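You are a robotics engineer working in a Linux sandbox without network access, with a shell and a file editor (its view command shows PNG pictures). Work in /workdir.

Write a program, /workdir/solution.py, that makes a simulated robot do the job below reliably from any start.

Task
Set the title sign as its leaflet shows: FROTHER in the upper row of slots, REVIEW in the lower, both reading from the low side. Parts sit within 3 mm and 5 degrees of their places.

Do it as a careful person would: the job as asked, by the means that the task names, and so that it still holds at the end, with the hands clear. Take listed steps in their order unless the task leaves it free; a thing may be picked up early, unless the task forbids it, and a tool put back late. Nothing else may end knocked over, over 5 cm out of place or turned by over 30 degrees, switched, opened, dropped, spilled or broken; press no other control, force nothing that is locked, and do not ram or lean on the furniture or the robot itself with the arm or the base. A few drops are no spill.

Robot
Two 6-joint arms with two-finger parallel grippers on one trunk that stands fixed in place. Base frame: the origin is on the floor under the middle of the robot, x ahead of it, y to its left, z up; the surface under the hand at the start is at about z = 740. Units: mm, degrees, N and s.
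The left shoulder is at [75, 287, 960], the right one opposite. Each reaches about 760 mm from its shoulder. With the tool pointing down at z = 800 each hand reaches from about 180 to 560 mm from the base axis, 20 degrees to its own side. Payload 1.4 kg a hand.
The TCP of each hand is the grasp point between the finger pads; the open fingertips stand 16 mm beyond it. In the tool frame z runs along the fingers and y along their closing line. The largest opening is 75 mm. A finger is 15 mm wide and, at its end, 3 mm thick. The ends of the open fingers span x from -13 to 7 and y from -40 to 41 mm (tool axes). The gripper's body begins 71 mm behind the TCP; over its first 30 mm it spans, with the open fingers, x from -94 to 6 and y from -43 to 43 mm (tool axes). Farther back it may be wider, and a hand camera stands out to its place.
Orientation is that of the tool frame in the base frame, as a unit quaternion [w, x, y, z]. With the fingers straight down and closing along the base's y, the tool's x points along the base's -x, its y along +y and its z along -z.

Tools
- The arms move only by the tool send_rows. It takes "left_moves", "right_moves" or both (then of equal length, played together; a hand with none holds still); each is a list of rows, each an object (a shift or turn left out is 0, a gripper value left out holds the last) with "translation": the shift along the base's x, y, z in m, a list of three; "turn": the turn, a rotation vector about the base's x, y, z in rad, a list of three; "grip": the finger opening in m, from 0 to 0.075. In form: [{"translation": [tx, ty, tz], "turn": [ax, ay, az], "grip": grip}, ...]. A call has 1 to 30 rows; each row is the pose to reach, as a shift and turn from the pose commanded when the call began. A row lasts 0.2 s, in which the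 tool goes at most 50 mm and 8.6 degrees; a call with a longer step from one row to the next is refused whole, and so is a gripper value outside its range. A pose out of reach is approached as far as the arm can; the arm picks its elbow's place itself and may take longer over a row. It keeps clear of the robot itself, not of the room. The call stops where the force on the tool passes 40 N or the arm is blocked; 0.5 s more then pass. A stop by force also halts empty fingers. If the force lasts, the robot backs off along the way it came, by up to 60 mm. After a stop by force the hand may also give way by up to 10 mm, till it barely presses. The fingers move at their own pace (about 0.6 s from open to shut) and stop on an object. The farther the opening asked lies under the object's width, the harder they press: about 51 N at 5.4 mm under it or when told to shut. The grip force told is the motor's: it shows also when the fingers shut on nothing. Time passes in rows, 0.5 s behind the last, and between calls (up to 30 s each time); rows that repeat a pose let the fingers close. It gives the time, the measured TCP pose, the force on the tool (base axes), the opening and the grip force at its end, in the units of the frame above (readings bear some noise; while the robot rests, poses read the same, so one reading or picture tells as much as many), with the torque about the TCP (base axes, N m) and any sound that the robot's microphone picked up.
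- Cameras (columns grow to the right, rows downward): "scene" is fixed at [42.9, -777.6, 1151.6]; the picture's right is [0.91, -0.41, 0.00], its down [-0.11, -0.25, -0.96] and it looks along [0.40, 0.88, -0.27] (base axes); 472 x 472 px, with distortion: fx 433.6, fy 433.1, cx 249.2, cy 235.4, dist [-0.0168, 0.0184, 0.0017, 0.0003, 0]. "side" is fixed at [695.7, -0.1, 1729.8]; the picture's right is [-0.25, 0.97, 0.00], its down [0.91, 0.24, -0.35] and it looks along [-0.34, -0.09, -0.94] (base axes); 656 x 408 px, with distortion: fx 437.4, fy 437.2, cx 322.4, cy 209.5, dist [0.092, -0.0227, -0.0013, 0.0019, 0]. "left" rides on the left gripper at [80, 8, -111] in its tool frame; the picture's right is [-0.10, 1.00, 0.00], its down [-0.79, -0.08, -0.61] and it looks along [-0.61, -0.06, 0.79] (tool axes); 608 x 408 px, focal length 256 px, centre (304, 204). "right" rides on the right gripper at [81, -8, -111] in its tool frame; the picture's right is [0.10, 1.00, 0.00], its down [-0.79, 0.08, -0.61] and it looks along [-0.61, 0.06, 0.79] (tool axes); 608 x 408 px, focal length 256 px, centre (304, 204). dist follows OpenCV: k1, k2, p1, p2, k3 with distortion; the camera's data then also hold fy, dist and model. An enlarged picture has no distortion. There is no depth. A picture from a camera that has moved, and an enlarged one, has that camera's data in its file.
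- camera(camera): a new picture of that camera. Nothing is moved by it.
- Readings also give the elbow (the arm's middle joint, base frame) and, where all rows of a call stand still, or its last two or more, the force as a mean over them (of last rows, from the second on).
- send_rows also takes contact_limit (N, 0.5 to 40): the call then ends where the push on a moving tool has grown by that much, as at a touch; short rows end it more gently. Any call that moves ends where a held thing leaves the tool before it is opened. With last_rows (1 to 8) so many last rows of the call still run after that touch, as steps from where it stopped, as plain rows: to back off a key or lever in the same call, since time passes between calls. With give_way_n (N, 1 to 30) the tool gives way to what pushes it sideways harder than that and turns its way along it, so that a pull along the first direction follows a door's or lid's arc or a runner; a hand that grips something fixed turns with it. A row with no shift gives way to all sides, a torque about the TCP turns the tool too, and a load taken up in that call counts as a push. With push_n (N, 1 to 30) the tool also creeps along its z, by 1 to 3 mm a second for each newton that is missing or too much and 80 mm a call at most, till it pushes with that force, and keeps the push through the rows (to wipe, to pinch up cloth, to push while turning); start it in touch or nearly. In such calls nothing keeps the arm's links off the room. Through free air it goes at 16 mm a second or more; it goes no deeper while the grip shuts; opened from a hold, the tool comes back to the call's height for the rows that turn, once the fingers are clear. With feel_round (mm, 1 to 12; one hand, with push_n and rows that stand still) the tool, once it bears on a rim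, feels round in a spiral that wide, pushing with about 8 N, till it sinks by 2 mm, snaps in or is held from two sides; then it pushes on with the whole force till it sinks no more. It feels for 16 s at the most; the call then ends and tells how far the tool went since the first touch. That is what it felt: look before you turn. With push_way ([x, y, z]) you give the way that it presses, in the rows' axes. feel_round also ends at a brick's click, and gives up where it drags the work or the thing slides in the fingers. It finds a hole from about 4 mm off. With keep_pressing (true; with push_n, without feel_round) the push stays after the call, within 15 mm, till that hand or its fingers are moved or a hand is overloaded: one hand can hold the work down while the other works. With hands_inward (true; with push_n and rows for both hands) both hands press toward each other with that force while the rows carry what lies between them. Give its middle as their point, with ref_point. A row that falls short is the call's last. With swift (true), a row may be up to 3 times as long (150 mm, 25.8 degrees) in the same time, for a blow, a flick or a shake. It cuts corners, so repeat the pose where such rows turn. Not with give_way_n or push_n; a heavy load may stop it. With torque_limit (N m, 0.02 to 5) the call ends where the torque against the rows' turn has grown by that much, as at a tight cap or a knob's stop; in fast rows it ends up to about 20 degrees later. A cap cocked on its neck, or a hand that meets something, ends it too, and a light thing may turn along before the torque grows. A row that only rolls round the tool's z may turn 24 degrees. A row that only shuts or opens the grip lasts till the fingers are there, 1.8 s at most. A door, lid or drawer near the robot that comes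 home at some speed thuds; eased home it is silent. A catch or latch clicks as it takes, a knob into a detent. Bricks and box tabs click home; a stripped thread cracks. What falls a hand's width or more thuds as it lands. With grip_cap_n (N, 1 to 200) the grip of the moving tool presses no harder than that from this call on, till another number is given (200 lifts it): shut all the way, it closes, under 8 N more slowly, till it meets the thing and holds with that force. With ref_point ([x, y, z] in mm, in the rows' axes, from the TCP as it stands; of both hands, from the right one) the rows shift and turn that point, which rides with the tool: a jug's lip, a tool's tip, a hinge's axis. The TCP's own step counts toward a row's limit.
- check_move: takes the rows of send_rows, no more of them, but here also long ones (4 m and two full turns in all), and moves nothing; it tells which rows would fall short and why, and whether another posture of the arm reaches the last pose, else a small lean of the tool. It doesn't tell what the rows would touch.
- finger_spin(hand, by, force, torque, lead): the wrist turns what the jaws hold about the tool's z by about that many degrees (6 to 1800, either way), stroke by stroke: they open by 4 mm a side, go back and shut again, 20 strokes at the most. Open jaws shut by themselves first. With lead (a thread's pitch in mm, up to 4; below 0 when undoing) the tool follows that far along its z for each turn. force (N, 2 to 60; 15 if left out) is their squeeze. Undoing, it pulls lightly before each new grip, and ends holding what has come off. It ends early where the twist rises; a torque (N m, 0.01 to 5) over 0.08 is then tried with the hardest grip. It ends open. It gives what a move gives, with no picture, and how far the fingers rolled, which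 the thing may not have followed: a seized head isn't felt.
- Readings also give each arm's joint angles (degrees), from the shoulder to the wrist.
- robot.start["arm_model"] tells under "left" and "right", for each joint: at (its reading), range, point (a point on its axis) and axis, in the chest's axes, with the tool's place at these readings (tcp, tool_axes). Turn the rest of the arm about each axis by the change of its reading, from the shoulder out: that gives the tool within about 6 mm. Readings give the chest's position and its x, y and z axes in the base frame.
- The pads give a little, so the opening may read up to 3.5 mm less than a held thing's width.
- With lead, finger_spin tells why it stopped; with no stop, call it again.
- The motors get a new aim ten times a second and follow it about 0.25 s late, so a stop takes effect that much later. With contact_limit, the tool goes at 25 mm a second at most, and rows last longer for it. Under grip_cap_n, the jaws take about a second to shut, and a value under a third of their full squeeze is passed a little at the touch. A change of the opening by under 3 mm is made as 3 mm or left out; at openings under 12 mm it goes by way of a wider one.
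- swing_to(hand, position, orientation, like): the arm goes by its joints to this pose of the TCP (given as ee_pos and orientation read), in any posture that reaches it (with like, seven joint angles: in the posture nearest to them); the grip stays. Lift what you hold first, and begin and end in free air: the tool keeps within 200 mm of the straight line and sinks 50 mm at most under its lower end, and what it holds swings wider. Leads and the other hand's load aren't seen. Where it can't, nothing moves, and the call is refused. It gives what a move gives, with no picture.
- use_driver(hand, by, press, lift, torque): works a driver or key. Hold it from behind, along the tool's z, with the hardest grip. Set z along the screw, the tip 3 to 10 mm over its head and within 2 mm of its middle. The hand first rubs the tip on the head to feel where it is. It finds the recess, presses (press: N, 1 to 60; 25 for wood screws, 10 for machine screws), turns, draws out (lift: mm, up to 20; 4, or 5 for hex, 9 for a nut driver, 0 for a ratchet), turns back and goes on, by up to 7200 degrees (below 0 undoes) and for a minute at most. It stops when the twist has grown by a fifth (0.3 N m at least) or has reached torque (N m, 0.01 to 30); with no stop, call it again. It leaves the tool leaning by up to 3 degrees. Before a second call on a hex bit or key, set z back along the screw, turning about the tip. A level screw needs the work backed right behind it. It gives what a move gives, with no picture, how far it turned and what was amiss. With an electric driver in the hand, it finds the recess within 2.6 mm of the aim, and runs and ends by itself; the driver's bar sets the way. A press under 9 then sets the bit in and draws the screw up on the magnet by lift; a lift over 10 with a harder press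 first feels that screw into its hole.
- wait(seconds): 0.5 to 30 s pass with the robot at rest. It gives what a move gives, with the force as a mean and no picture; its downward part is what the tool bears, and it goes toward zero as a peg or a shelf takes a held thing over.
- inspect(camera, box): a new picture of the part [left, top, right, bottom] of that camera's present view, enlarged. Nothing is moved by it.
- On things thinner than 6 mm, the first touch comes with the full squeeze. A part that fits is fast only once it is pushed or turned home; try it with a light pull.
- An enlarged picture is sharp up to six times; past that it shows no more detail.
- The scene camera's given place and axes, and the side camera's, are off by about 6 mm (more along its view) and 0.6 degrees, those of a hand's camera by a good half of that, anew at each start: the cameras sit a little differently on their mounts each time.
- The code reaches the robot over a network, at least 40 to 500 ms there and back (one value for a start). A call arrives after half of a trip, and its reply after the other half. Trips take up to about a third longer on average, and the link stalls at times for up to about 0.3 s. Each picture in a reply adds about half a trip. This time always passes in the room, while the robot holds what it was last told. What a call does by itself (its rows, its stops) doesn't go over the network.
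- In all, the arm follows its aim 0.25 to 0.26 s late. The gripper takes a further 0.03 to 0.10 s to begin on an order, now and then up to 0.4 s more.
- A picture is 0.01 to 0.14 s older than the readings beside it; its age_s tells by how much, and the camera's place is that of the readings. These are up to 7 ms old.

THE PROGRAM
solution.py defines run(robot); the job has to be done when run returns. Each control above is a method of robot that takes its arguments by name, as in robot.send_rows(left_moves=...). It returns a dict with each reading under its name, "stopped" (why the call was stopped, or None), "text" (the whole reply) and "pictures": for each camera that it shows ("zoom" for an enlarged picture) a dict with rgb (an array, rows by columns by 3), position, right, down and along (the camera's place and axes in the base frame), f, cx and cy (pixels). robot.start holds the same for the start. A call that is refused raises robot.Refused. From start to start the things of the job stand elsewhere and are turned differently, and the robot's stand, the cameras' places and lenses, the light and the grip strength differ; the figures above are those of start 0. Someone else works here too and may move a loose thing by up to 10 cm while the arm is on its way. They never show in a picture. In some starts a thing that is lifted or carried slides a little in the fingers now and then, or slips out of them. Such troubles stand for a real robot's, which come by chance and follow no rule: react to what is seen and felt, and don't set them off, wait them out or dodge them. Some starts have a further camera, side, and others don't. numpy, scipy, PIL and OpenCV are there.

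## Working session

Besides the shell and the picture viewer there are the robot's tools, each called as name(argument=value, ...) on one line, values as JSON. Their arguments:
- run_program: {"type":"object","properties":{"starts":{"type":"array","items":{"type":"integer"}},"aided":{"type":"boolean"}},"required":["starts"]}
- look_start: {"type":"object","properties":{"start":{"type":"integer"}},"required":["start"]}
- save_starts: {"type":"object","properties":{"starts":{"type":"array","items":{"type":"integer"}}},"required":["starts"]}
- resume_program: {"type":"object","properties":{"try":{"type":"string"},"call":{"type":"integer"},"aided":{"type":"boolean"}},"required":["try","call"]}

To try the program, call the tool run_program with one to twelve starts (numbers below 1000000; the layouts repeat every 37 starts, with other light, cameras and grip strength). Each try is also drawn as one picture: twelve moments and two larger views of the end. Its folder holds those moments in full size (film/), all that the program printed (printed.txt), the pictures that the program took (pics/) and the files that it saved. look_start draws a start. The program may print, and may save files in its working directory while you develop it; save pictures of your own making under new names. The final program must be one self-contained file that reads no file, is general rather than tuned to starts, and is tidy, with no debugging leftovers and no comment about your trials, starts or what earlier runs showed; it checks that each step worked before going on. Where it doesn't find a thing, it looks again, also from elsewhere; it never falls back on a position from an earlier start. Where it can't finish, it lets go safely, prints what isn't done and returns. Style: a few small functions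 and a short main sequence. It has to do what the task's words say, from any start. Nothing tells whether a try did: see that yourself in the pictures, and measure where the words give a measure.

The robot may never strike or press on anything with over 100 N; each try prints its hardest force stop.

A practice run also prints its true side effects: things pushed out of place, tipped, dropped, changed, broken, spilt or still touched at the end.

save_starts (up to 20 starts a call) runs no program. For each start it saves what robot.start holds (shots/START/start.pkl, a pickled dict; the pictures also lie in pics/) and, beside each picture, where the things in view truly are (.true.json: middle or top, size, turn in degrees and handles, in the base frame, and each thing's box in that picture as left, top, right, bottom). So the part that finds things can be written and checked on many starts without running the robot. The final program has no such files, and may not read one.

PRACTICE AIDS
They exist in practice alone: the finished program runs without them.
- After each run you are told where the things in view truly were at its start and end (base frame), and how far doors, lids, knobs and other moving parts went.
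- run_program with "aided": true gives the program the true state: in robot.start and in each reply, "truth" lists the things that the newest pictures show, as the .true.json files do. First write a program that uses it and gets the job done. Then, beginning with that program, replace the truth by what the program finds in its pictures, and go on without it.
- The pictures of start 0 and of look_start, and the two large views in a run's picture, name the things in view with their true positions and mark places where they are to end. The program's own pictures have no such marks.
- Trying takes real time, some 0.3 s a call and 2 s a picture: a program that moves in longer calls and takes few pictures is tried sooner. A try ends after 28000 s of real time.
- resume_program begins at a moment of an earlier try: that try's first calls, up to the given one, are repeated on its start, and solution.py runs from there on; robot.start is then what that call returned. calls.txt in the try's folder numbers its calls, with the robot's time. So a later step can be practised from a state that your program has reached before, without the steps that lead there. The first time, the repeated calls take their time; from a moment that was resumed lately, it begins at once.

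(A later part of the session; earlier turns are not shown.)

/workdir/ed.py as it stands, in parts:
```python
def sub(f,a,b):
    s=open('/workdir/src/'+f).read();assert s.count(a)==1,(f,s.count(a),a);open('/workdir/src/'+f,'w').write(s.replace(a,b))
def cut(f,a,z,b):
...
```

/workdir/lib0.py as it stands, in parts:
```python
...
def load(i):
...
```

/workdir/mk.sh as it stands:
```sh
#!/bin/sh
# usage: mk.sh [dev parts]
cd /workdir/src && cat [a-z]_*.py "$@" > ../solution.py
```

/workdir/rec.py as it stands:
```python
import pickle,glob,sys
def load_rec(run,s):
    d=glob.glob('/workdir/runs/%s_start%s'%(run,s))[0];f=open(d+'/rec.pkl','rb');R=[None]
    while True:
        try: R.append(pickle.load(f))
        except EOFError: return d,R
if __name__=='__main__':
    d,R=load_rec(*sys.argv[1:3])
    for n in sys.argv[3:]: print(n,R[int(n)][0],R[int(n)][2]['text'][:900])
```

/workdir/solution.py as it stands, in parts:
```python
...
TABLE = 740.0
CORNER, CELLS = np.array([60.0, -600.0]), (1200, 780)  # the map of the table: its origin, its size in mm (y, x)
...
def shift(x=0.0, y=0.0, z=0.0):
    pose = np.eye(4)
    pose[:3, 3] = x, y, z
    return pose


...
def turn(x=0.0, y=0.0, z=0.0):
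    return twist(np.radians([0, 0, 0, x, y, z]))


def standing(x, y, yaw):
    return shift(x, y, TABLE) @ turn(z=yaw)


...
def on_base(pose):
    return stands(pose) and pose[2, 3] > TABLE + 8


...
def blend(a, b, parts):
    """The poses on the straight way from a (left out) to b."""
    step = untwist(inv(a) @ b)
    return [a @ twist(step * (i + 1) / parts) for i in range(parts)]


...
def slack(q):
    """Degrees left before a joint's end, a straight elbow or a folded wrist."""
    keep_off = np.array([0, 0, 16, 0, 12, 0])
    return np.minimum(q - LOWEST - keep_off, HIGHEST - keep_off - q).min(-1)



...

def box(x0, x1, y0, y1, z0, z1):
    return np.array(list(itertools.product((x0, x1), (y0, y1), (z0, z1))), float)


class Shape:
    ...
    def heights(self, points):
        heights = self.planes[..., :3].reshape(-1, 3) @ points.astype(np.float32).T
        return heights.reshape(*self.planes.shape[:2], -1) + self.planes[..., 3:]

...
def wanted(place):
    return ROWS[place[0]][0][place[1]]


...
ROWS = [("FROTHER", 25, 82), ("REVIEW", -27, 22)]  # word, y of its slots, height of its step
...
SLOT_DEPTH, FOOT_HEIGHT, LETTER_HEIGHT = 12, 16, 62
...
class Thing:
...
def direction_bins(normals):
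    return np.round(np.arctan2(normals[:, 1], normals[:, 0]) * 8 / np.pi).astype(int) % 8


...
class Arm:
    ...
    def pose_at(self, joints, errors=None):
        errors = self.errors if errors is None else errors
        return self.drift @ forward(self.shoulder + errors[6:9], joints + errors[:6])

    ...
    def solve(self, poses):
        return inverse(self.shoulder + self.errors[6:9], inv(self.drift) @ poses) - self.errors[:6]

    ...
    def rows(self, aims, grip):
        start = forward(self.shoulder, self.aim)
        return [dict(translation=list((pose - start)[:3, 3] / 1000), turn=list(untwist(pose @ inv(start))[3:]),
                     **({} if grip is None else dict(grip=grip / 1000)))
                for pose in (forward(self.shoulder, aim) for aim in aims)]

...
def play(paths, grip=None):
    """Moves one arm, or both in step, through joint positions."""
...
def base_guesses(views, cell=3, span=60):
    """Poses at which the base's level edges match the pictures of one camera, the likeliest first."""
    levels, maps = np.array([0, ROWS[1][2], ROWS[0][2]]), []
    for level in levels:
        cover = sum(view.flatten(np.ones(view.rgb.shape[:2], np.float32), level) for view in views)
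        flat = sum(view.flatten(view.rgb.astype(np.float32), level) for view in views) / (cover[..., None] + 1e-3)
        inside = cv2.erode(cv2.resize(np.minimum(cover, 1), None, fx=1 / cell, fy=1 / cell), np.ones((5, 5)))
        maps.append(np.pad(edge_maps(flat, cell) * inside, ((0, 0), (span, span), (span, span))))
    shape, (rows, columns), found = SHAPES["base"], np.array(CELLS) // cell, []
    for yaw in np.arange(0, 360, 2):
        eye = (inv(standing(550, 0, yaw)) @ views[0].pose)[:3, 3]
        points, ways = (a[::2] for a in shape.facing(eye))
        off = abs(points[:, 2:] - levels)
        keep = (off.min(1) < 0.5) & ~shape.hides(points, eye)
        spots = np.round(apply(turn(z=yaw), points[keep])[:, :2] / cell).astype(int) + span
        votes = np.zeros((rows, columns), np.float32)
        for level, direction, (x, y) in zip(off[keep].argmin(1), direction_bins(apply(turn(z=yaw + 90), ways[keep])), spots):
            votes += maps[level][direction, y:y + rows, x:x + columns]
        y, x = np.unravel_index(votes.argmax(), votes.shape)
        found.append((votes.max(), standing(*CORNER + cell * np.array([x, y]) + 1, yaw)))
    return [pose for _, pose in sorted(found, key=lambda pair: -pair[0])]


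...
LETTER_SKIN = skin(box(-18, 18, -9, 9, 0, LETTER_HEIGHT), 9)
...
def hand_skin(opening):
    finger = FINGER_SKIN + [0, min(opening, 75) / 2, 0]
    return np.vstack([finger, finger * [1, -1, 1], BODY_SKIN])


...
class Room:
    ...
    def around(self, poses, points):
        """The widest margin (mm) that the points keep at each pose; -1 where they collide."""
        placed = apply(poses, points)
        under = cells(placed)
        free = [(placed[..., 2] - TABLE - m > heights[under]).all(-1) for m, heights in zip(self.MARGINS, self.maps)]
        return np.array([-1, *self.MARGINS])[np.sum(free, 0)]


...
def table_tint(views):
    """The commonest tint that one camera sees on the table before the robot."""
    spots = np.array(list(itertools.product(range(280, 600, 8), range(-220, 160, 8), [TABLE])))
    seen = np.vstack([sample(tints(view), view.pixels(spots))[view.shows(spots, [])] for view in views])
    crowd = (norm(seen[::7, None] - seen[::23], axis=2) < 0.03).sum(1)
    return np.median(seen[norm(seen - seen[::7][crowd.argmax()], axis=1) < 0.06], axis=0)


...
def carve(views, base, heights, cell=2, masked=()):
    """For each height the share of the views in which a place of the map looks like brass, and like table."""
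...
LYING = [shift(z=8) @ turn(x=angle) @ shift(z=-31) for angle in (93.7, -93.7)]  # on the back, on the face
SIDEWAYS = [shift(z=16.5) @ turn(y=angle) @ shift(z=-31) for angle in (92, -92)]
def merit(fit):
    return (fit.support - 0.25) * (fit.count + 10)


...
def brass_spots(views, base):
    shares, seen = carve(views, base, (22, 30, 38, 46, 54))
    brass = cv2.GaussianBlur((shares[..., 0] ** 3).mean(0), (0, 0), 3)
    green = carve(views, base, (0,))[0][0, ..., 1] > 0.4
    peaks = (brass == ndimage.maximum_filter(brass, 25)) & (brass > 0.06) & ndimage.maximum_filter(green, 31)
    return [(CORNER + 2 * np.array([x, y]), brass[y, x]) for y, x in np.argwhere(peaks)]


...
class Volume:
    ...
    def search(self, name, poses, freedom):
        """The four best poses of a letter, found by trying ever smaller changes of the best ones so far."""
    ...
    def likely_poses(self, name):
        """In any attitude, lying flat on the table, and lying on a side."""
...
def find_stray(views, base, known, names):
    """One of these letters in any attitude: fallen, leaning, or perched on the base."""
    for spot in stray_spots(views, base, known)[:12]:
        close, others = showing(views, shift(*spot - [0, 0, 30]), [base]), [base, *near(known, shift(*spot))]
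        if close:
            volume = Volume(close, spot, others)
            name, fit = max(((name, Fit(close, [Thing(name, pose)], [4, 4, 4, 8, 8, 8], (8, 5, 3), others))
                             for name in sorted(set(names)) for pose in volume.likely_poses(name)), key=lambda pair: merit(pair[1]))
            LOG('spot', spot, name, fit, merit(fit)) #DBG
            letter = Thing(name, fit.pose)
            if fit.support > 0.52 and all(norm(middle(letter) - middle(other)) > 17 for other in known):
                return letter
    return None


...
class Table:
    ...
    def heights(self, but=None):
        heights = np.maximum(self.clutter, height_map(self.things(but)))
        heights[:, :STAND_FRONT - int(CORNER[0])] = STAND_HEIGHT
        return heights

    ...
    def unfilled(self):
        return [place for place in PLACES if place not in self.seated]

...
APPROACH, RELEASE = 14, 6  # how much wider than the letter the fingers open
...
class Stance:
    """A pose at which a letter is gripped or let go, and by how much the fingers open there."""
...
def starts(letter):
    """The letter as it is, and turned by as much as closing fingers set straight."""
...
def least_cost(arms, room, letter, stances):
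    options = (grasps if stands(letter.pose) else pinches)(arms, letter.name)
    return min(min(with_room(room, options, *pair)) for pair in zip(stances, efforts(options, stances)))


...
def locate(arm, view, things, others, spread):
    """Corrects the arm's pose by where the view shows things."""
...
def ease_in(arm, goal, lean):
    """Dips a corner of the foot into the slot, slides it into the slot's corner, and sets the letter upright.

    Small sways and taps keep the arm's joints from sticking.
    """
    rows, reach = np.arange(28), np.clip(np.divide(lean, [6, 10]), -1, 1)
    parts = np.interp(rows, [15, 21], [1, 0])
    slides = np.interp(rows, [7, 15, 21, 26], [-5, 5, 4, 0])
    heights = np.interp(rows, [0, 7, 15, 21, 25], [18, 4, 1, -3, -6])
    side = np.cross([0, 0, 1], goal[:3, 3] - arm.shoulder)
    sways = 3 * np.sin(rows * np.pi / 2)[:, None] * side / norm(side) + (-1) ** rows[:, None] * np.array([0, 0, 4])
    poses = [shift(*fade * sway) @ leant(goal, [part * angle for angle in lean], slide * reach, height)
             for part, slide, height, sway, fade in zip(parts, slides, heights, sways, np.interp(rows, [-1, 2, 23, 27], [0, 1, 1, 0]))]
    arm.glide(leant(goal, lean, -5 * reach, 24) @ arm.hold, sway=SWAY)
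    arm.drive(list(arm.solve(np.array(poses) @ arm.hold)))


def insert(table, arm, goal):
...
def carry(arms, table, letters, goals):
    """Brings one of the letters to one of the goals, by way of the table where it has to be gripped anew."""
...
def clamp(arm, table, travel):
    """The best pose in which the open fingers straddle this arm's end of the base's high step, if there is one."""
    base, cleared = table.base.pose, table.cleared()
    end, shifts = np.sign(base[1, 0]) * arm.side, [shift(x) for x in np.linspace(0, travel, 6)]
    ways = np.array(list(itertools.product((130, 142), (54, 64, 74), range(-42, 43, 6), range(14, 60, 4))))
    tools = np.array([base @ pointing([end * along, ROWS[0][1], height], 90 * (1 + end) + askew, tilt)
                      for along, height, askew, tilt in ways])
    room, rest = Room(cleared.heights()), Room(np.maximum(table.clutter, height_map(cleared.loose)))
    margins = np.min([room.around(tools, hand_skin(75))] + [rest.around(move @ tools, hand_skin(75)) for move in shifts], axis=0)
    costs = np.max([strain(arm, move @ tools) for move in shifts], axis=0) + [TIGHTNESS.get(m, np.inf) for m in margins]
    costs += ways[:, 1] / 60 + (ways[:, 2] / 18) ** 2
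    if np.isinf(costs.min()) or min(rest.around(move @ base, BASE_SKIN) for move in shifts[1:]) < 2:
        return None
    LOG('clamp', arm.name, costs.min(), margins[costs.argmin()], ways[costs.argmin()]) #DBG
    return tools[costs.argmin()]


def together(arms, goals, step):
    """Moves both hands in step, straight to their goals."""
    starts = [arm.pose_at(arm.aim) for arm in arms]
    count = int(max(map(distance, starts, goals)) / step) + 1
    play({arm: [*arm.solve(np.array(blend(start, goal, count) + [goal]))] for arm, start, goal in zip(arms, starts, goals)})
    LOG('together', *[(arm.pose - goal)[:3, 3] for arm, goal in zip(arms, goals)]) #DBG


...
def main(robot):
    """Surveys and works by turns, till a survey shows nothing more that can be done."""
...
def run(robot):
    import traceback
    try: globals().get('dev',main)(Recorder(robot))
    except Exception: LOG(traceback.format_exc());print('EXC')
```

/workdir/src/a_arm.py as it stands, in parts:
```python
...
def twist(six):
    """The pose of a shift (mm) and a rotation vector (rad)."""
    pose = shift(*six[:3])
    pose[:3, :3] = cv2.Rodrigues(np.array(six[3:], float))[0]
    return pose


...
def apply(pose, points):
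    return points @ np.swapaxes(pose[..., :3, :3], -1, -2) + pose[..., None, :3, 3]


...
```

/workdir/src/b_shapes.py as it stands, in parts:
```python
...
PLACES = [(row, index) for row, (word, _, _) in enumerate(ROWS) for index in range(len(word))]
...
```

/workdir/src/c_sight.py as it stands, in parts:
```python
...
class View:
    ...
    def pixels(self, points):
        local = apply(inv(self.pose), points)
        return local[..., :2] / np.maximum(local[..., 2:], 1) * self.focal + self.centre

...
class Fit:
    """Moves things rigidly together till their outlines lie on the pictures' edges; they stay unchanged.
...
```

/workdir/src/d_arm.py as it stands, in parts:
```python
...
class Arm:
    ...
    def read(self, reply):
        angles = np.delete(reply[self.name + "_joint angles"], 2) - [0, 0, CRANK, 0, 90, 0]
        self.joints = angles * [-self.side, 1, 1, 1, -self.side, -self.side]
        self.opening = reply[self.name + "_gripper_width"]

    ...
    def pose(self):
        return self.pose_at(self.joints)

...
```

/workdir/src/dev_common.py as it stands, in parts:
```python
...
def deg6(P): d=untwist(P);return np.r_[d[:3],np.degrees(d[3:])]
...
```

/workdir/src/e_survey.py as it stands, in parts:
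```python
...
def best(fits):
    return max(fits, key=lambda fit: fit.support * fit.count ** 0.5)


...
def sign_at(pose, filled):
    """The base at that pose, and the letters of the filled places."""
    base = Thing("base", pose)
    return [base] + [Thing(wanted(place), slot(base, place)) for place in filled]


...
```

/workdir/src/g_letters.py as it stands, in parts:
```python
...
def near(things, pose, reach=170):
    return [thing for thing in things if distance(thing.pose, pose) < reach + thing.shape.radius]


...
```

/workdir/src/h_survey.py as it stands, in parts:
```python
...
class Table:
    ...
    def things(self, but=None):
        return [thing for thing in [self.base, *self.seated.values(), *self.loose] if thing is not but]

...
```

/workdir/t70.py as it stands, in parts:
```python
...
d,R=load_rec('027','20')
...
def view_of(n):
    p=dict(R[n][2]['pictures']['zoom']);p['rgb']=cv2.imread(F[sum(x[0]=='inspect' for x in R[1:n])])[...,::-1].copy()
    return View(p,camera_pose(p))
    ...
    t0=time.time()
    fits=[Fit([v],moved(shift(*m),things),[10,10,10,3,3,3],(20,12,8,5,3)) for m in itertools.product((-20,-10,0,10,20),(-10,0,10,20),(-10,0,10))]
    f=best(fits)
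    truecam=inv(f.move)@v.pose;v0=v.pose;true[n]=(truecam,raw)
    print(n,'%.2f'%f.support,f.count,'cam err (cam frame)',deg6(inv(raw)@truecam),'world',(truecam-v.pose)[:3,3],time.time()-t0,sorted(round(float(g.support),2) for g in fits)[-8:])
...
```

View /workdir/v/a.jpg

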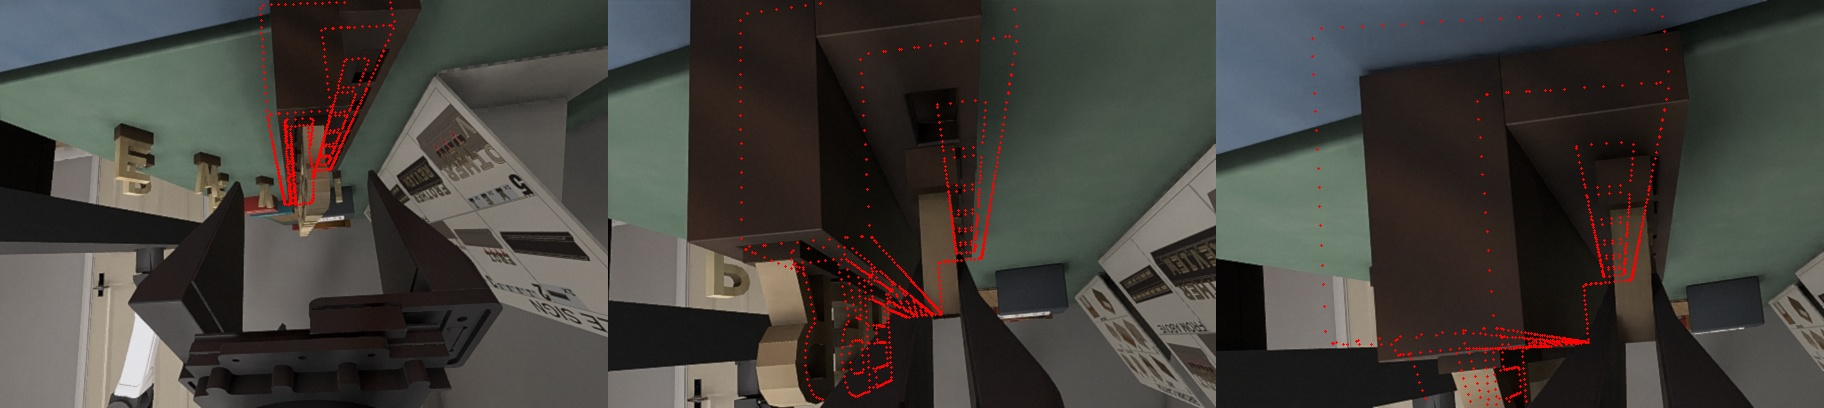

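```bash
cd /workdir && python3 - <<'E'
s=open('t70.py').read()
s=s.replace("    f=best(fits)\n","    f=best(fits);f.move=f.pose@inv(things[0].pose)\n").replace("(-20,-10,0,10,20),(-10,0,10,20),(-10,0,10)","(-30,-20,-10,0,10,20,30),(-10,0,10,20),(-10,0,10)")
open('t70.py','w').write(s)
E
OMP_NUM_THREADS=1 python3 t70.py
```

```text
280 0.59 565 cam err (cam frame) [-4.8 -2.4 -0.5 -0.3 -0.4  8.2] world [-4.8  1.5 -2. ] 3.1582794189453125 [0.58, 0.58, 0.58, 0.58, 0.58, 0.58, 0.58, 0.59]
493 0.41 807 cam err (cam frame) [11.   1.1  3.5  0.  -1.3  8.1] world [10.1 -5.7 -0. ] 4.47197961807251 [0.26, 0.27, 0.38, 0.4, 0.41, 0.41, 0.41, 0.41]
496 0.30 726 cam err (cam frame) [ 44.6 -13.9 -12.    0.2  -1.2   0.7] world [ 46.5   5.  -11.7] 4.179590940475464 [0.29, 0.29, 0.3, 0.3, 0.3, 0.3, 0.31, 0.31]
```

View /workdir/v/a.jpg

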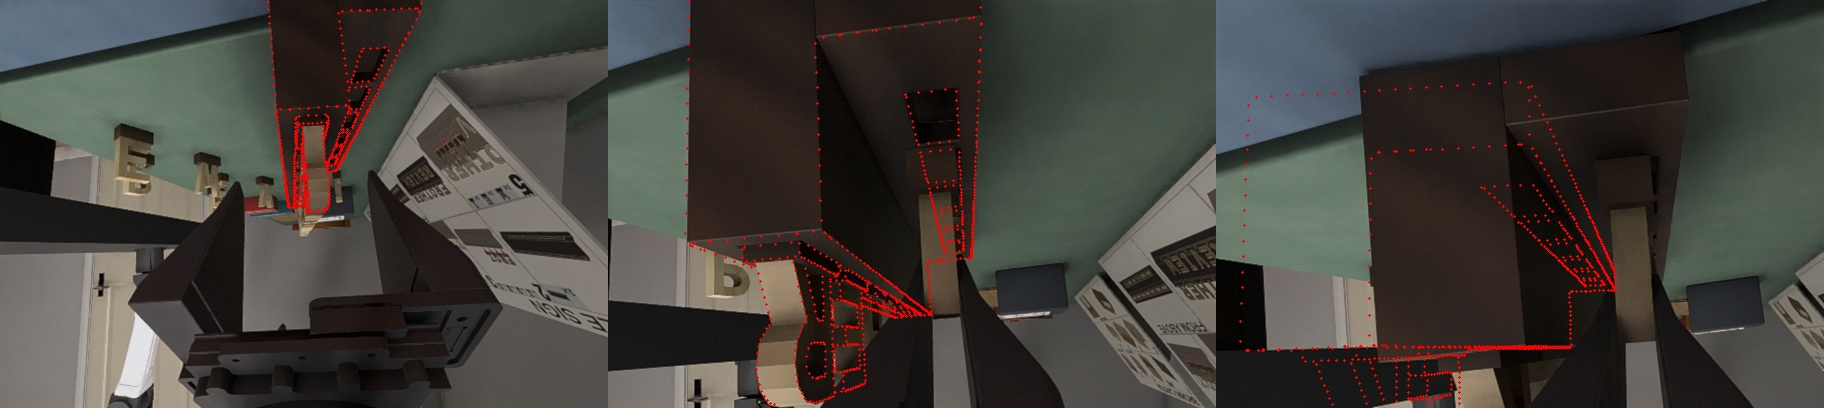

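```bash
cd /workdir && cat > t71.py <<'E'
exec(open('t70.py').read().split('out=[]')[0])
T=pickle.load(open(d+'/table405.pkl','rb'));v=view_of(496)
obj=np.array([[156,45,0],[156,5,0],[156,-45,0],[156,-45,22],[156,5,22],[156,5,82],[156,45,82]],float)
pix=np.array([[144,76],[282,56],[468,30],[472,99],[289,124],[309,347],[162,361]],float)
raw=v.pose.copy()
def r(x):
    v.pose=raw@twist(x);return (v.pixels(apply(T['base'],obj))-pix).ravel()
x=least_squares(r,np.zeros(6));print(x.fun,deg6(twist(x.x)))
v.pose=raw@twist(x.x);sign=sign_at(T['base'],PLACES[:12]);things=[sign[0]]+near(sign[1:],v.pose,160)
f=Fit([v],things,[10,10,10,3,3,3]);print(f.support,f.count,deg6(inv(raw)@inv(f.move)@v.pose))
print(R[495][2]['text'][:700]);print(R[496][2]['text'][:400], R[496][2]['pictures'])
E
OMP_NUM_THREADS=1 python3 t71.py
```

```text
[ 2.2 -1.8  2.2 -2.5 -5.3 -3.3  0.8  2.7  1.6  3.6  0.4 -1.2 -1.7  2.4] [-5.6 -8.6  4.   1.5 -2.   5.1]
0.34216672064078985 619 [-6.9 -9.4  3.1  0.8 -1.3  5.1]
t: 1115.1
left_ee_pos: [524.1, 129.4, 828.1]
left_orientation: [0.266, 0.678, 0.611, -0.31]
left_wrist_force: [-2.6, 3.2, 8.3]
left_torque: [0.15, -0.01, -0.03]
left_gripper_width: 11.2
left_grip_force: 51.8
left_joint angles: [9.1, 55.3, 0.0, 63.3, 59.4, 41.8, -85.8]
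left_elbow: [294.1, 262.0, 1110.0]
right_ee_pos: [379.3, -361.7, 1088.6]
right_orientation: [0.336, 0.081, 0.938, -0.03]
right_wrist_force: [-0.1, 0.3, -0.1]
right_torque: [0.01, -0.02, 0.02]
right_gripper_width: 35.0
right_grip_force: 0.1
right_joint angles: [-11.2, -11.3, 0.0, 95.8, 56.0, 89.2, -1.0]
right_elbow: [29.0, -294.0, 1219.1]
left joints allow a turn about the tool's z of: [30.0, -210.0]
chest position: [-0.1, -0.0,
1.56 times; it has an f, cx and cy of its own {'zoom': {'position': array([542.4, 264.6, 837.5]), 'right': array([ 1. , -0.2,  0. ]), 'down': array([-0. , -0.1,  1. ]), 'along': array([-0.2, -1. , -0.1]), 'f': 399.4, 'cx': 420.4, 'cy': 318.8, 'age_s': 0.042}}
```

```bash
cd /workdir && cat > t72.py <<'E'
import sys
from rec import *
import numpy as np
np.set_printoptions(precision=1,suppress=True,linewidth=200)
d,R=load_rec(*sys.argv[1:3]);h=sys.argv[3];a,b=int(sys.argv[4]),int(sys.argv[5])
cmd=None
for n in range(1,b):
    m,k,r=R[n]
    if m=='swing_to' and k['hand']==h: cmd=np.array(k['position'])
    elif m=='send_rows' and h+'_moves' in k:
        if cmd is None:
            import pickle;cmd=np.array(pickle.load(open(d+'/start.pkl','rb'))[h+'_ee_pos'])
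        cmd=cmd+1000*np.array(k[h+'_moves'][-1]['translation'])
    else: continue
    if n>=a: print(n,m,len(k.get(h+'_moves',[])),'t%.1f'%r['t'],'cmd',cmd,'read',np.array(r[h+'_ee_pos']),'d',r[h+'_ee_pos']-cmd,'F',np.array(r[h+'_wrist_force']),np.array(r[h+'_joint angles']),[l for l in r['text'].split('\n') if ':' not in l[:22] and 'joints allow' not in l][:3])
E
python3 t72.py 027 20 left 484 499 | cut -c1-330
```

```text
484 send_rows 2 t1080.3 cmd [495.4  82.8 804.9] read [494.6  81.9 810.6] d [-0.8 -0.9  5.7] F [-1.8  0.7 -0.1] [26.  61.   0.  50.4 62.3 93.2 19.5] []
485 send_rows 6 t1082.2 cmd [494.6  81.2 969.8] read [494.   82.7 957.9] d [ -0.6   1.5 -11.9] F [ 0.1  0.4 -1.1] [25.9 49.9  0.  37.5 77.8 92.9 19.4] []
486 send_rows 21 t1088.7 cmd [366.  -28.6 828.5] read [365.7 -28.9 826.8] d [-0.3 -0.3 -1.7] F [1.  0.3 0.6] [ 43.8  26.2   0.  115.8  -0.2  78.8  -8.6] []
488 send_rows 20 t1093.9 cmd [364.5 -31.9 778.5] read [364.1 -32.  779. ] d [-0.4 -0.1  0.5] F [ 0.7 -0.1 -0.5] [ 43.9  33.5   0.  118.8 -11.6  77.7  -8.5] []
489 send_rows 2 t1095.2 cmd [364.5 -31.9 778.5] read [364.6 -31.9 779.2] d [0.1 0.  0.7] F [ 0.4 -0.9 -0.6] [ 43.8  33.5   0.  118.8 -11.7  77.7  -8.5] []
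490 send_rows 4 t1096.7 cmd [364.9 -32.  811.7] read [361.4 -29.5 803.8] d [-3.5  2.5 -7.9] F [-0.1  1.  -2. ] [ 43.8  29.2   0.  117.9  -5.5  77.7  -8.5] []
492 send_rows 30 t1104.1 cmd [502.8 131.  835.1] read [502.7 130.9 833.8] d [-0.1 -0.1 -1.3] F [ 0.6 -1.1  0. ] [ 10.4  56.    0.   59.6  68.6  45.2 -85.4] []
494 send_rows 10 t1108.6 cmd [521.2 126.4 826.7] read [523.3 125.9 824.8] d [ 2.1 -0.5 -1.9] F [ 3.4 -1.3 -0.5] [  8.5  73.1   0.   31.7  86.1  38.2 -88.7] []
495 send_rows 29 t1115.1 cmd [504.  128.9 794.5] read [524.1 129.4 828.1] d [20.1  0.5 33.6] F [-2.6  3.2  8.3] [  9.1  55.3   0.   63.3  59.4  41.8 -85.8] []
497 send_rows 7 t1118.9 cmd [525.6 130.2 968.6] read [524.9 128.5 969. ] d [-0.7 -1.7  0.4] F [ 2.4 -0.3  0.6] [  9.1  49.2   0.   42.5  82.3  41.4 -85.9] []
498 swing_to 0 t1119.8 cmd [525.6 130.2 968.6] read [524.2 129.3 969.3] d [-1.4 -0.9  0.7] F [-1.  -0.1  0.2] [  9.   49.7   0.   41.5  83.3  41.4 -86. ] []
```

```bash
cd /workdir && cp -r src bak/src8 2>/dev/null; cat > final.sh <<'E'
#!/bin/sh
cd /workdir/src && cat [a-z]_*.py | grep -v '#DBG$' | sed 's/^def main(robot):/def run(robot):/' > ../solution.py
E
chmod +x final.sh; ./final.sh; wc solution.py; awk 'length>120{print FILENAME": "FNR": "length}' solution.py | wc -l; grep -n '.\{121,\}' src/[a-z]_*.py | grep -v '#DBG$' | cut -c1-220; python3 - <<'E'
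import ast,re,collections
s=open('/workdir/solution.py').read();t=ast.parse(s)
names=collections.Counter(re.findall(r'[A-Za-z_]\w*',s))
for n in ast.walk(t):
    if isinstance(n,(ast.FunctionDef,ast.ClassDef)) and names[n.name]<2: print('unused def',n.name)
    if isinstance(n,(ast.Import,ast.ImportFrom)):
        for a in n.names:
            if names[a.asname or a.name]<2: print('unused import',a.name)
    if isinstance(n,ast.FunctionDef):
        st={x.id for x in ast.walk(n) if isinstance(x,ast.Name) and isinstance(x.ctx,ast.Store)}|{a.arg for a in n.args.args}
        ld={x.id for x in ast.walk(n) if isinstance(x,ast.Name) and isinstance(x.ctx,ast.Load)}
        if st-ld-{'_','self'}: print(n.name,'unused',st-ld)
    if isinstance(n,ast.Attribute) and isinstance(n.ctx,ast.Store) and names[n.attr]<2: print('attr',n.attr)
for n in t.body:
    if isinstance(n,ast.Assign):
        for x in ast.walk(n.targets[0]):
            if isinstance(x,ast.Name) and names[x.id]<2: print('const',x.id)
E
```

```text
 1687 10608 83122 solution.py
22
src/c_sight.py:25:        x, y, depth = (np.arange(CELLS[1] // cell, dtype=np.float32) * a + np.arange(CELLS[0] // cell, dtype=np.float32)[:, None] * b + c
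src/c_sight.py:66:    grid = (pixels[:, None] + steps[:, None] * normals[:, None])[:, :, None] + [[-1.5], [0], [1.5]] * ways[:, None, None]
src/c_sight.py:146:        found.append((votes.max(), camera @ twist(np.r_[0, 0, 0, np.cross(ray, aim / norm(aim))]) @ change @ inv(camera)))
src/e_survey.py:21:        for level, direction, (x, y) in zip(off[keep].argmin(1), direction_bins(apply(turn(z=yaw + 90), ways[keep])), spots):
src/g_letters.py:22:    return np.dstack([np.maximum(brass, 0.7 * (view.rgb[..., 0] > 250)), np.exp(-((red ** 2 + blue ** 2) / 0.007) ** 2)])
src/g_letters.py:138:    return [np.r_[CORNER + [cell * x, cell * y], TABLE + heights[z]] for z, y, x in peaks[np.argsort(-density[tuple(peaks.T)])]]
src/g_letters.py:163:        grid = np.array(list(itertools.product(range(-14, 15, 4), (-3, 3), range(FOOT_HEIGHT + 2, LETTER_HEIGHT, 6))), float)
src/g_letters.py:182:        resting = [np.array([standing(*spot[:2], 7 * i) @ pair[i % 2] @ shift(z=38) for i, spot in enumerate(spots[:600])])
src/g_letters.py:184:        return self.search(name, anyhow, 1) + [pose for poses in resting for pose in self.search(name, poses, [1, 1, 0, 0, 0, 1])]
src/g_letters.py:194:                             for name in sorted(set(names)) for pose in volume.likely_poses(name)), key=lambda pair: merit(pair[1]))
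src/i_plan.py:42:             (shift(z=8) @ turn(z=90), 35, 180, 0.3), (shift(-12 * (name in "HLVW"), 0, 31) @ turn(x=90), LETTER_HEIGHT, 180, 0.6)]
src/i_plan.py:44:            for arm in arms for span, across, most, cost in spans for azimuth in (0, 180) for tilt in range(-most, most, 6)]
src/i_plan.py:56:        ways += [Stance(letter.pose @ turn(z=yaw), abs(yaw) / 12, APPROACH + abs(yaw) / 2, True) for yaw in (-35, -24, -12, 12, 24, 35)]
src/i_plan.py:89:        costs += (norm((tools - pose)[:, :3, 3], axis=1) < 25) * np.interp(tools[:, :3, 2] @ pose[:3, 2], [0.94, 1], [0, 2.5])
src/j_work.py:29:    locate(arm, view, [table.base, *near(table.seated.values(), spot, 70)], [*table.things(), *others], [4, 4, 4, 1, 1, 1])
src/j_work.py:180:             for part, slide, height, sway, fade in zip(parts, slides, heights, sways, np.interp(rows, [-1, 2, 23, 27], [0, 1, 1, 0]))]
src/j_work.py:247:    hands = [apply(stance.pose @ grasp.hold, hand_skin(grasp.width + stance.play)) for stance, grasp in (way[:2], way[:-3:-1])]
src/j_work.py:250:    return carry(arms, table, [letter], [goal for goal in goals if on_base(goal.pose) or room.around(goal.pose, LETTER_SKIN + [0, 0, 20]) > 7])
src/j_work.py:293:    margins = np.min([room.around(tools, hand_skin(75))] + [rest.around(move @ tools, hand_skin(75)) for move in shifts], axis=0)
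src/j_work.py:306:    play({arm: [*arm.solve(np.array(blend(start, goal, count) + [goal]))] for arm, start, goal in zip(arms, starts, goals)})
src/k_main.py:52:        if letter in table.loose and letter.pose[0, 3] > table.base.pose[0, 3] and least_cost(arms, full, letter, starts(letter)) > 3:
src/k_main.py:78:    missing = [f"{wanted(place)} ({ROWS[place[0]][0]}, slot {place[1] + 1})" for place in (table.unfilled() if table else PLACES)]
carve unused {'layer'}
brass_spots unused {'seen'}
unused def run
```

```bash
cd /workdir && cat ed.py && python3 - <<'E'
from ed import *
import inspect,ed
E
cat > /tmp/e1.py <<'E'
import sys;sys.path.insert(0,'/workdir')
def sub(f,a,b):
    p='/workdir/src/'+f+'.py';s=open(p).read();assert s.count(a)==1,(f,a,s.count(a));open(p,'w').write(s.replace(a,b))
sub('c_sight','''        x, y, depth = (np.arange(CELLS[1] // cell, dtype=np.float32) * a + np.arange(CELLS[0] // cell, dtype=np.float32)[:, None] * b + c
                       for a, b, c in (lens @ inv(self.pose)[:3] @ plane).astype(np.float32))
''','''        rows, columns = (np.arange(count // cell, dtype=np.float32) for count in CELLS)
        x, y, depth = (columns * a + rows[:, None] * b + c
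                       for a, b, c in (lens @ inv(self.pose)[:3] @ plane).astype(np.float32))
''')
sub('c_sight','''    grid = (pixels[:, None] + steps[:, None] * normals[:, None])[:, :, None] + [[-1.5], [0], [1.5]] * ways[:, None, None]
''','''    lines = pixels[:, None] + steps[:, None] * normals[:, None]
    grid = lines[:, :, None] + [[-1.5], [0], [1.5]] * ways[:, None, None]
''')
sub('c_sight','''        found.append((votes.max(), camera @ twist(np.r_[0, 0, 0, np.cross(ray, aim / norm(aim))]) @ change @ inv(camera)))
''','''        swing = twist(np.r_[0, 0, 0, np.cross(ray, aim / norm(aim))])
        found.append((votes.max(), camera @ swing @ change @ inv(camera)))
''')
sub('e_survey','''        votes = np.zeros((rows, columns), np.float32)
        for level, direction, (x, y) in zip(off[keep].argmin(1), direction_bins(apply(turn(z=yaw + 90), ways[keep])), spots):
''','''        directions, votes = direction_bins(apply(turn(z=yaw + 90), ways[keep])), np.zeros((rows, columns), np.float32)
        for level, direction, (x, y) in zip(off[keep].argmin(1), directions, spots):
''')
sub('g_letters','''    return np.dstack([np.maximum(brass, 0.7 * (view.rgb[..., 0] > 250)), np.exp(-((red ** 2 + blue ** 2) / 0.007) ** 2)])
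''','''    glare, bare = 0.7 * (view.rgb[..., 0] > 250), np.exp(-((red ** 2 + blue ** 2) / 0.007) ** 2)
    return np.dstack([np.maximum(brass, glare), bare])
''')
sub('g_letters','''    return [np.r_[CORNER + [cell * x, cell * y], TABLE + heights[z]] for z, y, x in peaks[np.argsort(-density[tuple(peaks.T)])]]
''','''    peaks = peaks[np.argsort(-density[tuple(peaks.T)])]
    return [np.r_[CORNER + [cell * x, cell * y], TABLE + heights[z]] for z, y, x in peaks]
''')
sub('g_letters','''        grid = np.array(list(itertools.product(range(-14, 15, 4), (-3, 3), range(FOOT_HEIGHT + 2, LETTER_HEIGHT, 6))), float)
''','''        grid = lattice(range(-14, 15, 4), (-3, 3), range(FOOT_HEIGHT + 2, LETTER_HEIGHT, 6))
''')
sub('g_letters','''np.array(list(itertools.product(range(280, 600, 8), range(-220, 160, 8), [TABLE])))''','''lattice(range(280, 600, 8), range(-220, 160, 8), [TABLE])''')
sub('j_work','''np.array(list(itertools.product((130, 142), (54, 64, 74), range(-42, 43, 6), range(14, 60, 4))))''','''lattice((130, 142), (54, 64, 74), range(-42, 43, 6), range(14, 60, 4))''')
sub('b_shapes','''def box(x0, x1, y0, y1, z0, z1):
    return np.array(list(itertools.product((x0, x1), (y0, y1), (z0, z1))), float)
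''','''def lattice(*axes):
    return np.array(list(itertools.product(*axes)), float)


def box(x0, x1, y0, y1, z0, z1):
    return lattice((x0, x1), (y0, y1), (z0, z1))
''')
sub('g_letters','''        resting = [np.array([standing(*spot[:2], 7 * i) @ pair[i % 2] @ shift(z=38) for i, spot in enumerate(spots[:600])])
                   for pair in (LYING, SIDEWAYS)]
        return self.search(name, anyhow, 1) + [pose for poses in resting for pose in self.search(name, poses, [1, 1, 0, 0, 0, 1])]
''','''        found = self.search(name, anyhow, 1)
        for pair in (LYING, SIDEWAYS):
            resting = [standing(*spot[:2], 7 * i) @ pair[i % 2] @ shift(z=38) for i, spot in enumerate(spots[:600])]
            found += self.search(name, np.array(resting), [1, 1, 0, 0, 0, 1])
        return found
''')
sub('g_letters','''            name, fit = max(((name, Fit(close, [Thing(name, pose)], [4, 4, 4, 8, 8, 8], (8, 5, 3), others))
                             for name in sorted(set(names)) for pose in volume.likely_poses(name)), key=lambda pair: merit(pair[1]))
''','''            fits = [(name, Fit(close, [Thing(name, pose)], [4, 4, 4, 8, 8, 8], (8, 5, 3), others))
                    for name in sorted(set(names)) for pose in volume.likely_poses(name)]
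            name, fit = max(fits, key=lambda pair: merit(pair[1]))
''')
sub('g_letters','''    shares, seen = carve(views, base, (22, 30, 38, 46, 54))
''','''    shares, _ = carve(views, base, (22, 30, 38, 46, 54))
''')
sub('i_plan','''             (shift(z=8) @ turn(z=90), 35, 180, 0.3), (shift(-12 * (name in "HLVW"), 0, 31) @ turn(x=90), LETTER_HEIGHT, 180, 0.6)]
''','''             (shift(z=8) @ turn(z=90), 35, 180, 0.3),
             (shift(-12 * (name in "HLVW"), 0, 31) @ turn(x=90), LETTER_HEIGHT, 180, 0.6)]
''')
sub('i_plan','''            for arm in arms for span, across, most, cost in spans for azimuth in (0, 180) for tilt in range(-most, most, 6)]
''','''            for arm in arms for span, across, most, cost in spans
            for azimuth in (0, 180) for tilt in range(-most, most, 6)]
''')
sub('i_plan','''        ways += [Stance(letter.pose @ turn(z=yaw), abs(yaw) / 12, APPROACH + abs(yaw) / 2, True) for yaw in (-35, -24, -12, 12, 24, 35)]
''','''        ways += [Stance(letter.pose @ turn(z=yaw), abs(yaw) / 12, APPROACH + abs(yaw) / 2, True)
                 for yaw in (-35, -24, -12, 12, 24, 35)]
''')
sub('i_plan','''        costs += (norm((tools - pose)[:, :3, 3], axis=1) < 25) * np.interp(tools[:, :3, 2] @ pose[:3, 2], [0.94, 1], [0, 2.5])
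''','''        close = norm((tools - pose)[:, :3, 3], axis=1) < 25
        costs += close * np.interp(tools[:, :3, 2] @ pose[:3, 2], [0.94, 1], [0, 2.5])
''')
sub('j_work','''    locate(arm, view, [table.base, *near(table.seated.values(), spot, 70)], [*table.things(), *others], [4, 4, 4, 1, 1, 1])
''','''    marks = [table.base, *near(table.seated.values(), spot, 70)]
    locate(arm, view, marks, [*table.things(), *others], [4, 4, 4, 1, 1, 1])
''')
sub('j_work','''    heights = np.interp(rows, [0, 7, 15, 21, 25], [18, 4, 1, -3, -6])
''','''    heights = np.interp(rows, [0, 7, 15, 21, 25], [18, 4, 1, -3, -6])
    fades = np.interp(rows, [-1, 2, 23, 27], [0, 1, 1, 0])
''')
sub('j_work','''zip(parts, slides, heights, sways, np.interp(rows, [-1, 2, 23, 27], [0, 1, 1, 0]))]''','''zip(parts, slides, heights, sways, fades)]''')
sub('j_work','''    hands = [apply(stance.pose @ grasp.hold, hand_skin(grasp.width + stance.play)) for stance, grasp in (way[:2], way[:-3:-1])]
''','''    hands = [apply(stance.pose @ grasp.hold, hand_skin(grasp.width + stance.play))
             for stance, grasp in (way[:2], way[:-3:-1])]
''')
sub('j_work','''    return carry(arms, table, [letter], [goal for goal in goals if on_base(goal.pose) or room.around(goal.pose, LETTER_SKIN + [0, 0, 20]) > 7])
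''','''    goals = [goal for goal in goals if on_base(goal.pose) or room.around(goal.pose, LETTER_SKIN + [0, 0, 20]) > 7]
    return carry(arms, table, [letter], goals)
''')
sub('j_work','''    margins = np.min([room.around(tools, hand_skin(75))] + [rest.around(move @ tools, hand_skin(75)) for move in shifts], axis=0)
''','''    hand = hand_skin(75)
    margins = np.min([room.around(tools, hand)] + [rest.around(move @ tools, hand) for move in shifts], axis=0)
''')
sub('j_work','''    starts = [arm.pose_at(arm.aim) for arm in arms]
    count = int(max(map(distance, starts, goals)) / step) + 1
    play({arm: [*arm.solve(np.array(blend(start, goal, count) + [goal]))] for arm, start, goal in zip(arms, starts, goals)})
''','''    poses = [arm.pose_at(arm.aim) for arm in arms]
    count = int(max(map(distance, poses, goals)) / step) + 1
    play({arm: list(arm.solve(np.array(blend(pose, goal, count) + [goal])))
          for arm, pose, goal in zip(arms, poses, goals)})
''')
sub('k_main','''        if letter in table.loose and letter.pose[0, 3] > table.base.pose[0, 3] and least_cost(arms, full, letter, starts(letter)) > 3:
''','''        behind = letter in table.loose and letter.pose[0, 3] > table.base.pose[0, 3]
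        if behind and least_cost(arms, full, letter, starts(letter)) > 3:
''')
sub('k_main','''    missing = [f"{wanted(place)} ({ROWS[place[0]][0]}, slot {place[1] + 1})" for place in (table.unfilled() if table else PLACES)]
''','''    unfilled = table.unfilled() if table else PLACES
    missing = [f"{wanted(place)} ({ROWS[place[0]][0]}, slot {place[1] + 1})" for place in unfilled]
''')
sub('a_arm','''.min(-1)

''','''.min(-1)
''')
E
python3 /tmp/e1.py; ./final.sh; awk 'length>120{print FILENAME": "FNR": "length}' solution.py; python3 -c "import solution"; cat -s solution.py | wc -l; python3 - <<'E'
import re
s=open('/workdir/solution.py').read()
print([s[:m.start()].count('\n') for m in re.finditer(r'\n\n\n\n',s)])
E
./mk.sh dev_common.py; python3 -c "import solution"
```

```text
def sub(f,a,b):
    s=open('/workdir/src/'+f).read();assert s.count(a)==1,(f,s.count(a),a);open('/workdir/src/'+f,'w').write(s.replace(a,b))
def cut(f,a,z,b):
    s=open('/workdir/src/'+f).read();i=s.index(a);j=len(s) if z is None else s.index(z,i);open('/workdir/src/'+f,'w').write(s[:i]+b+s[j:])
1564
[]
```

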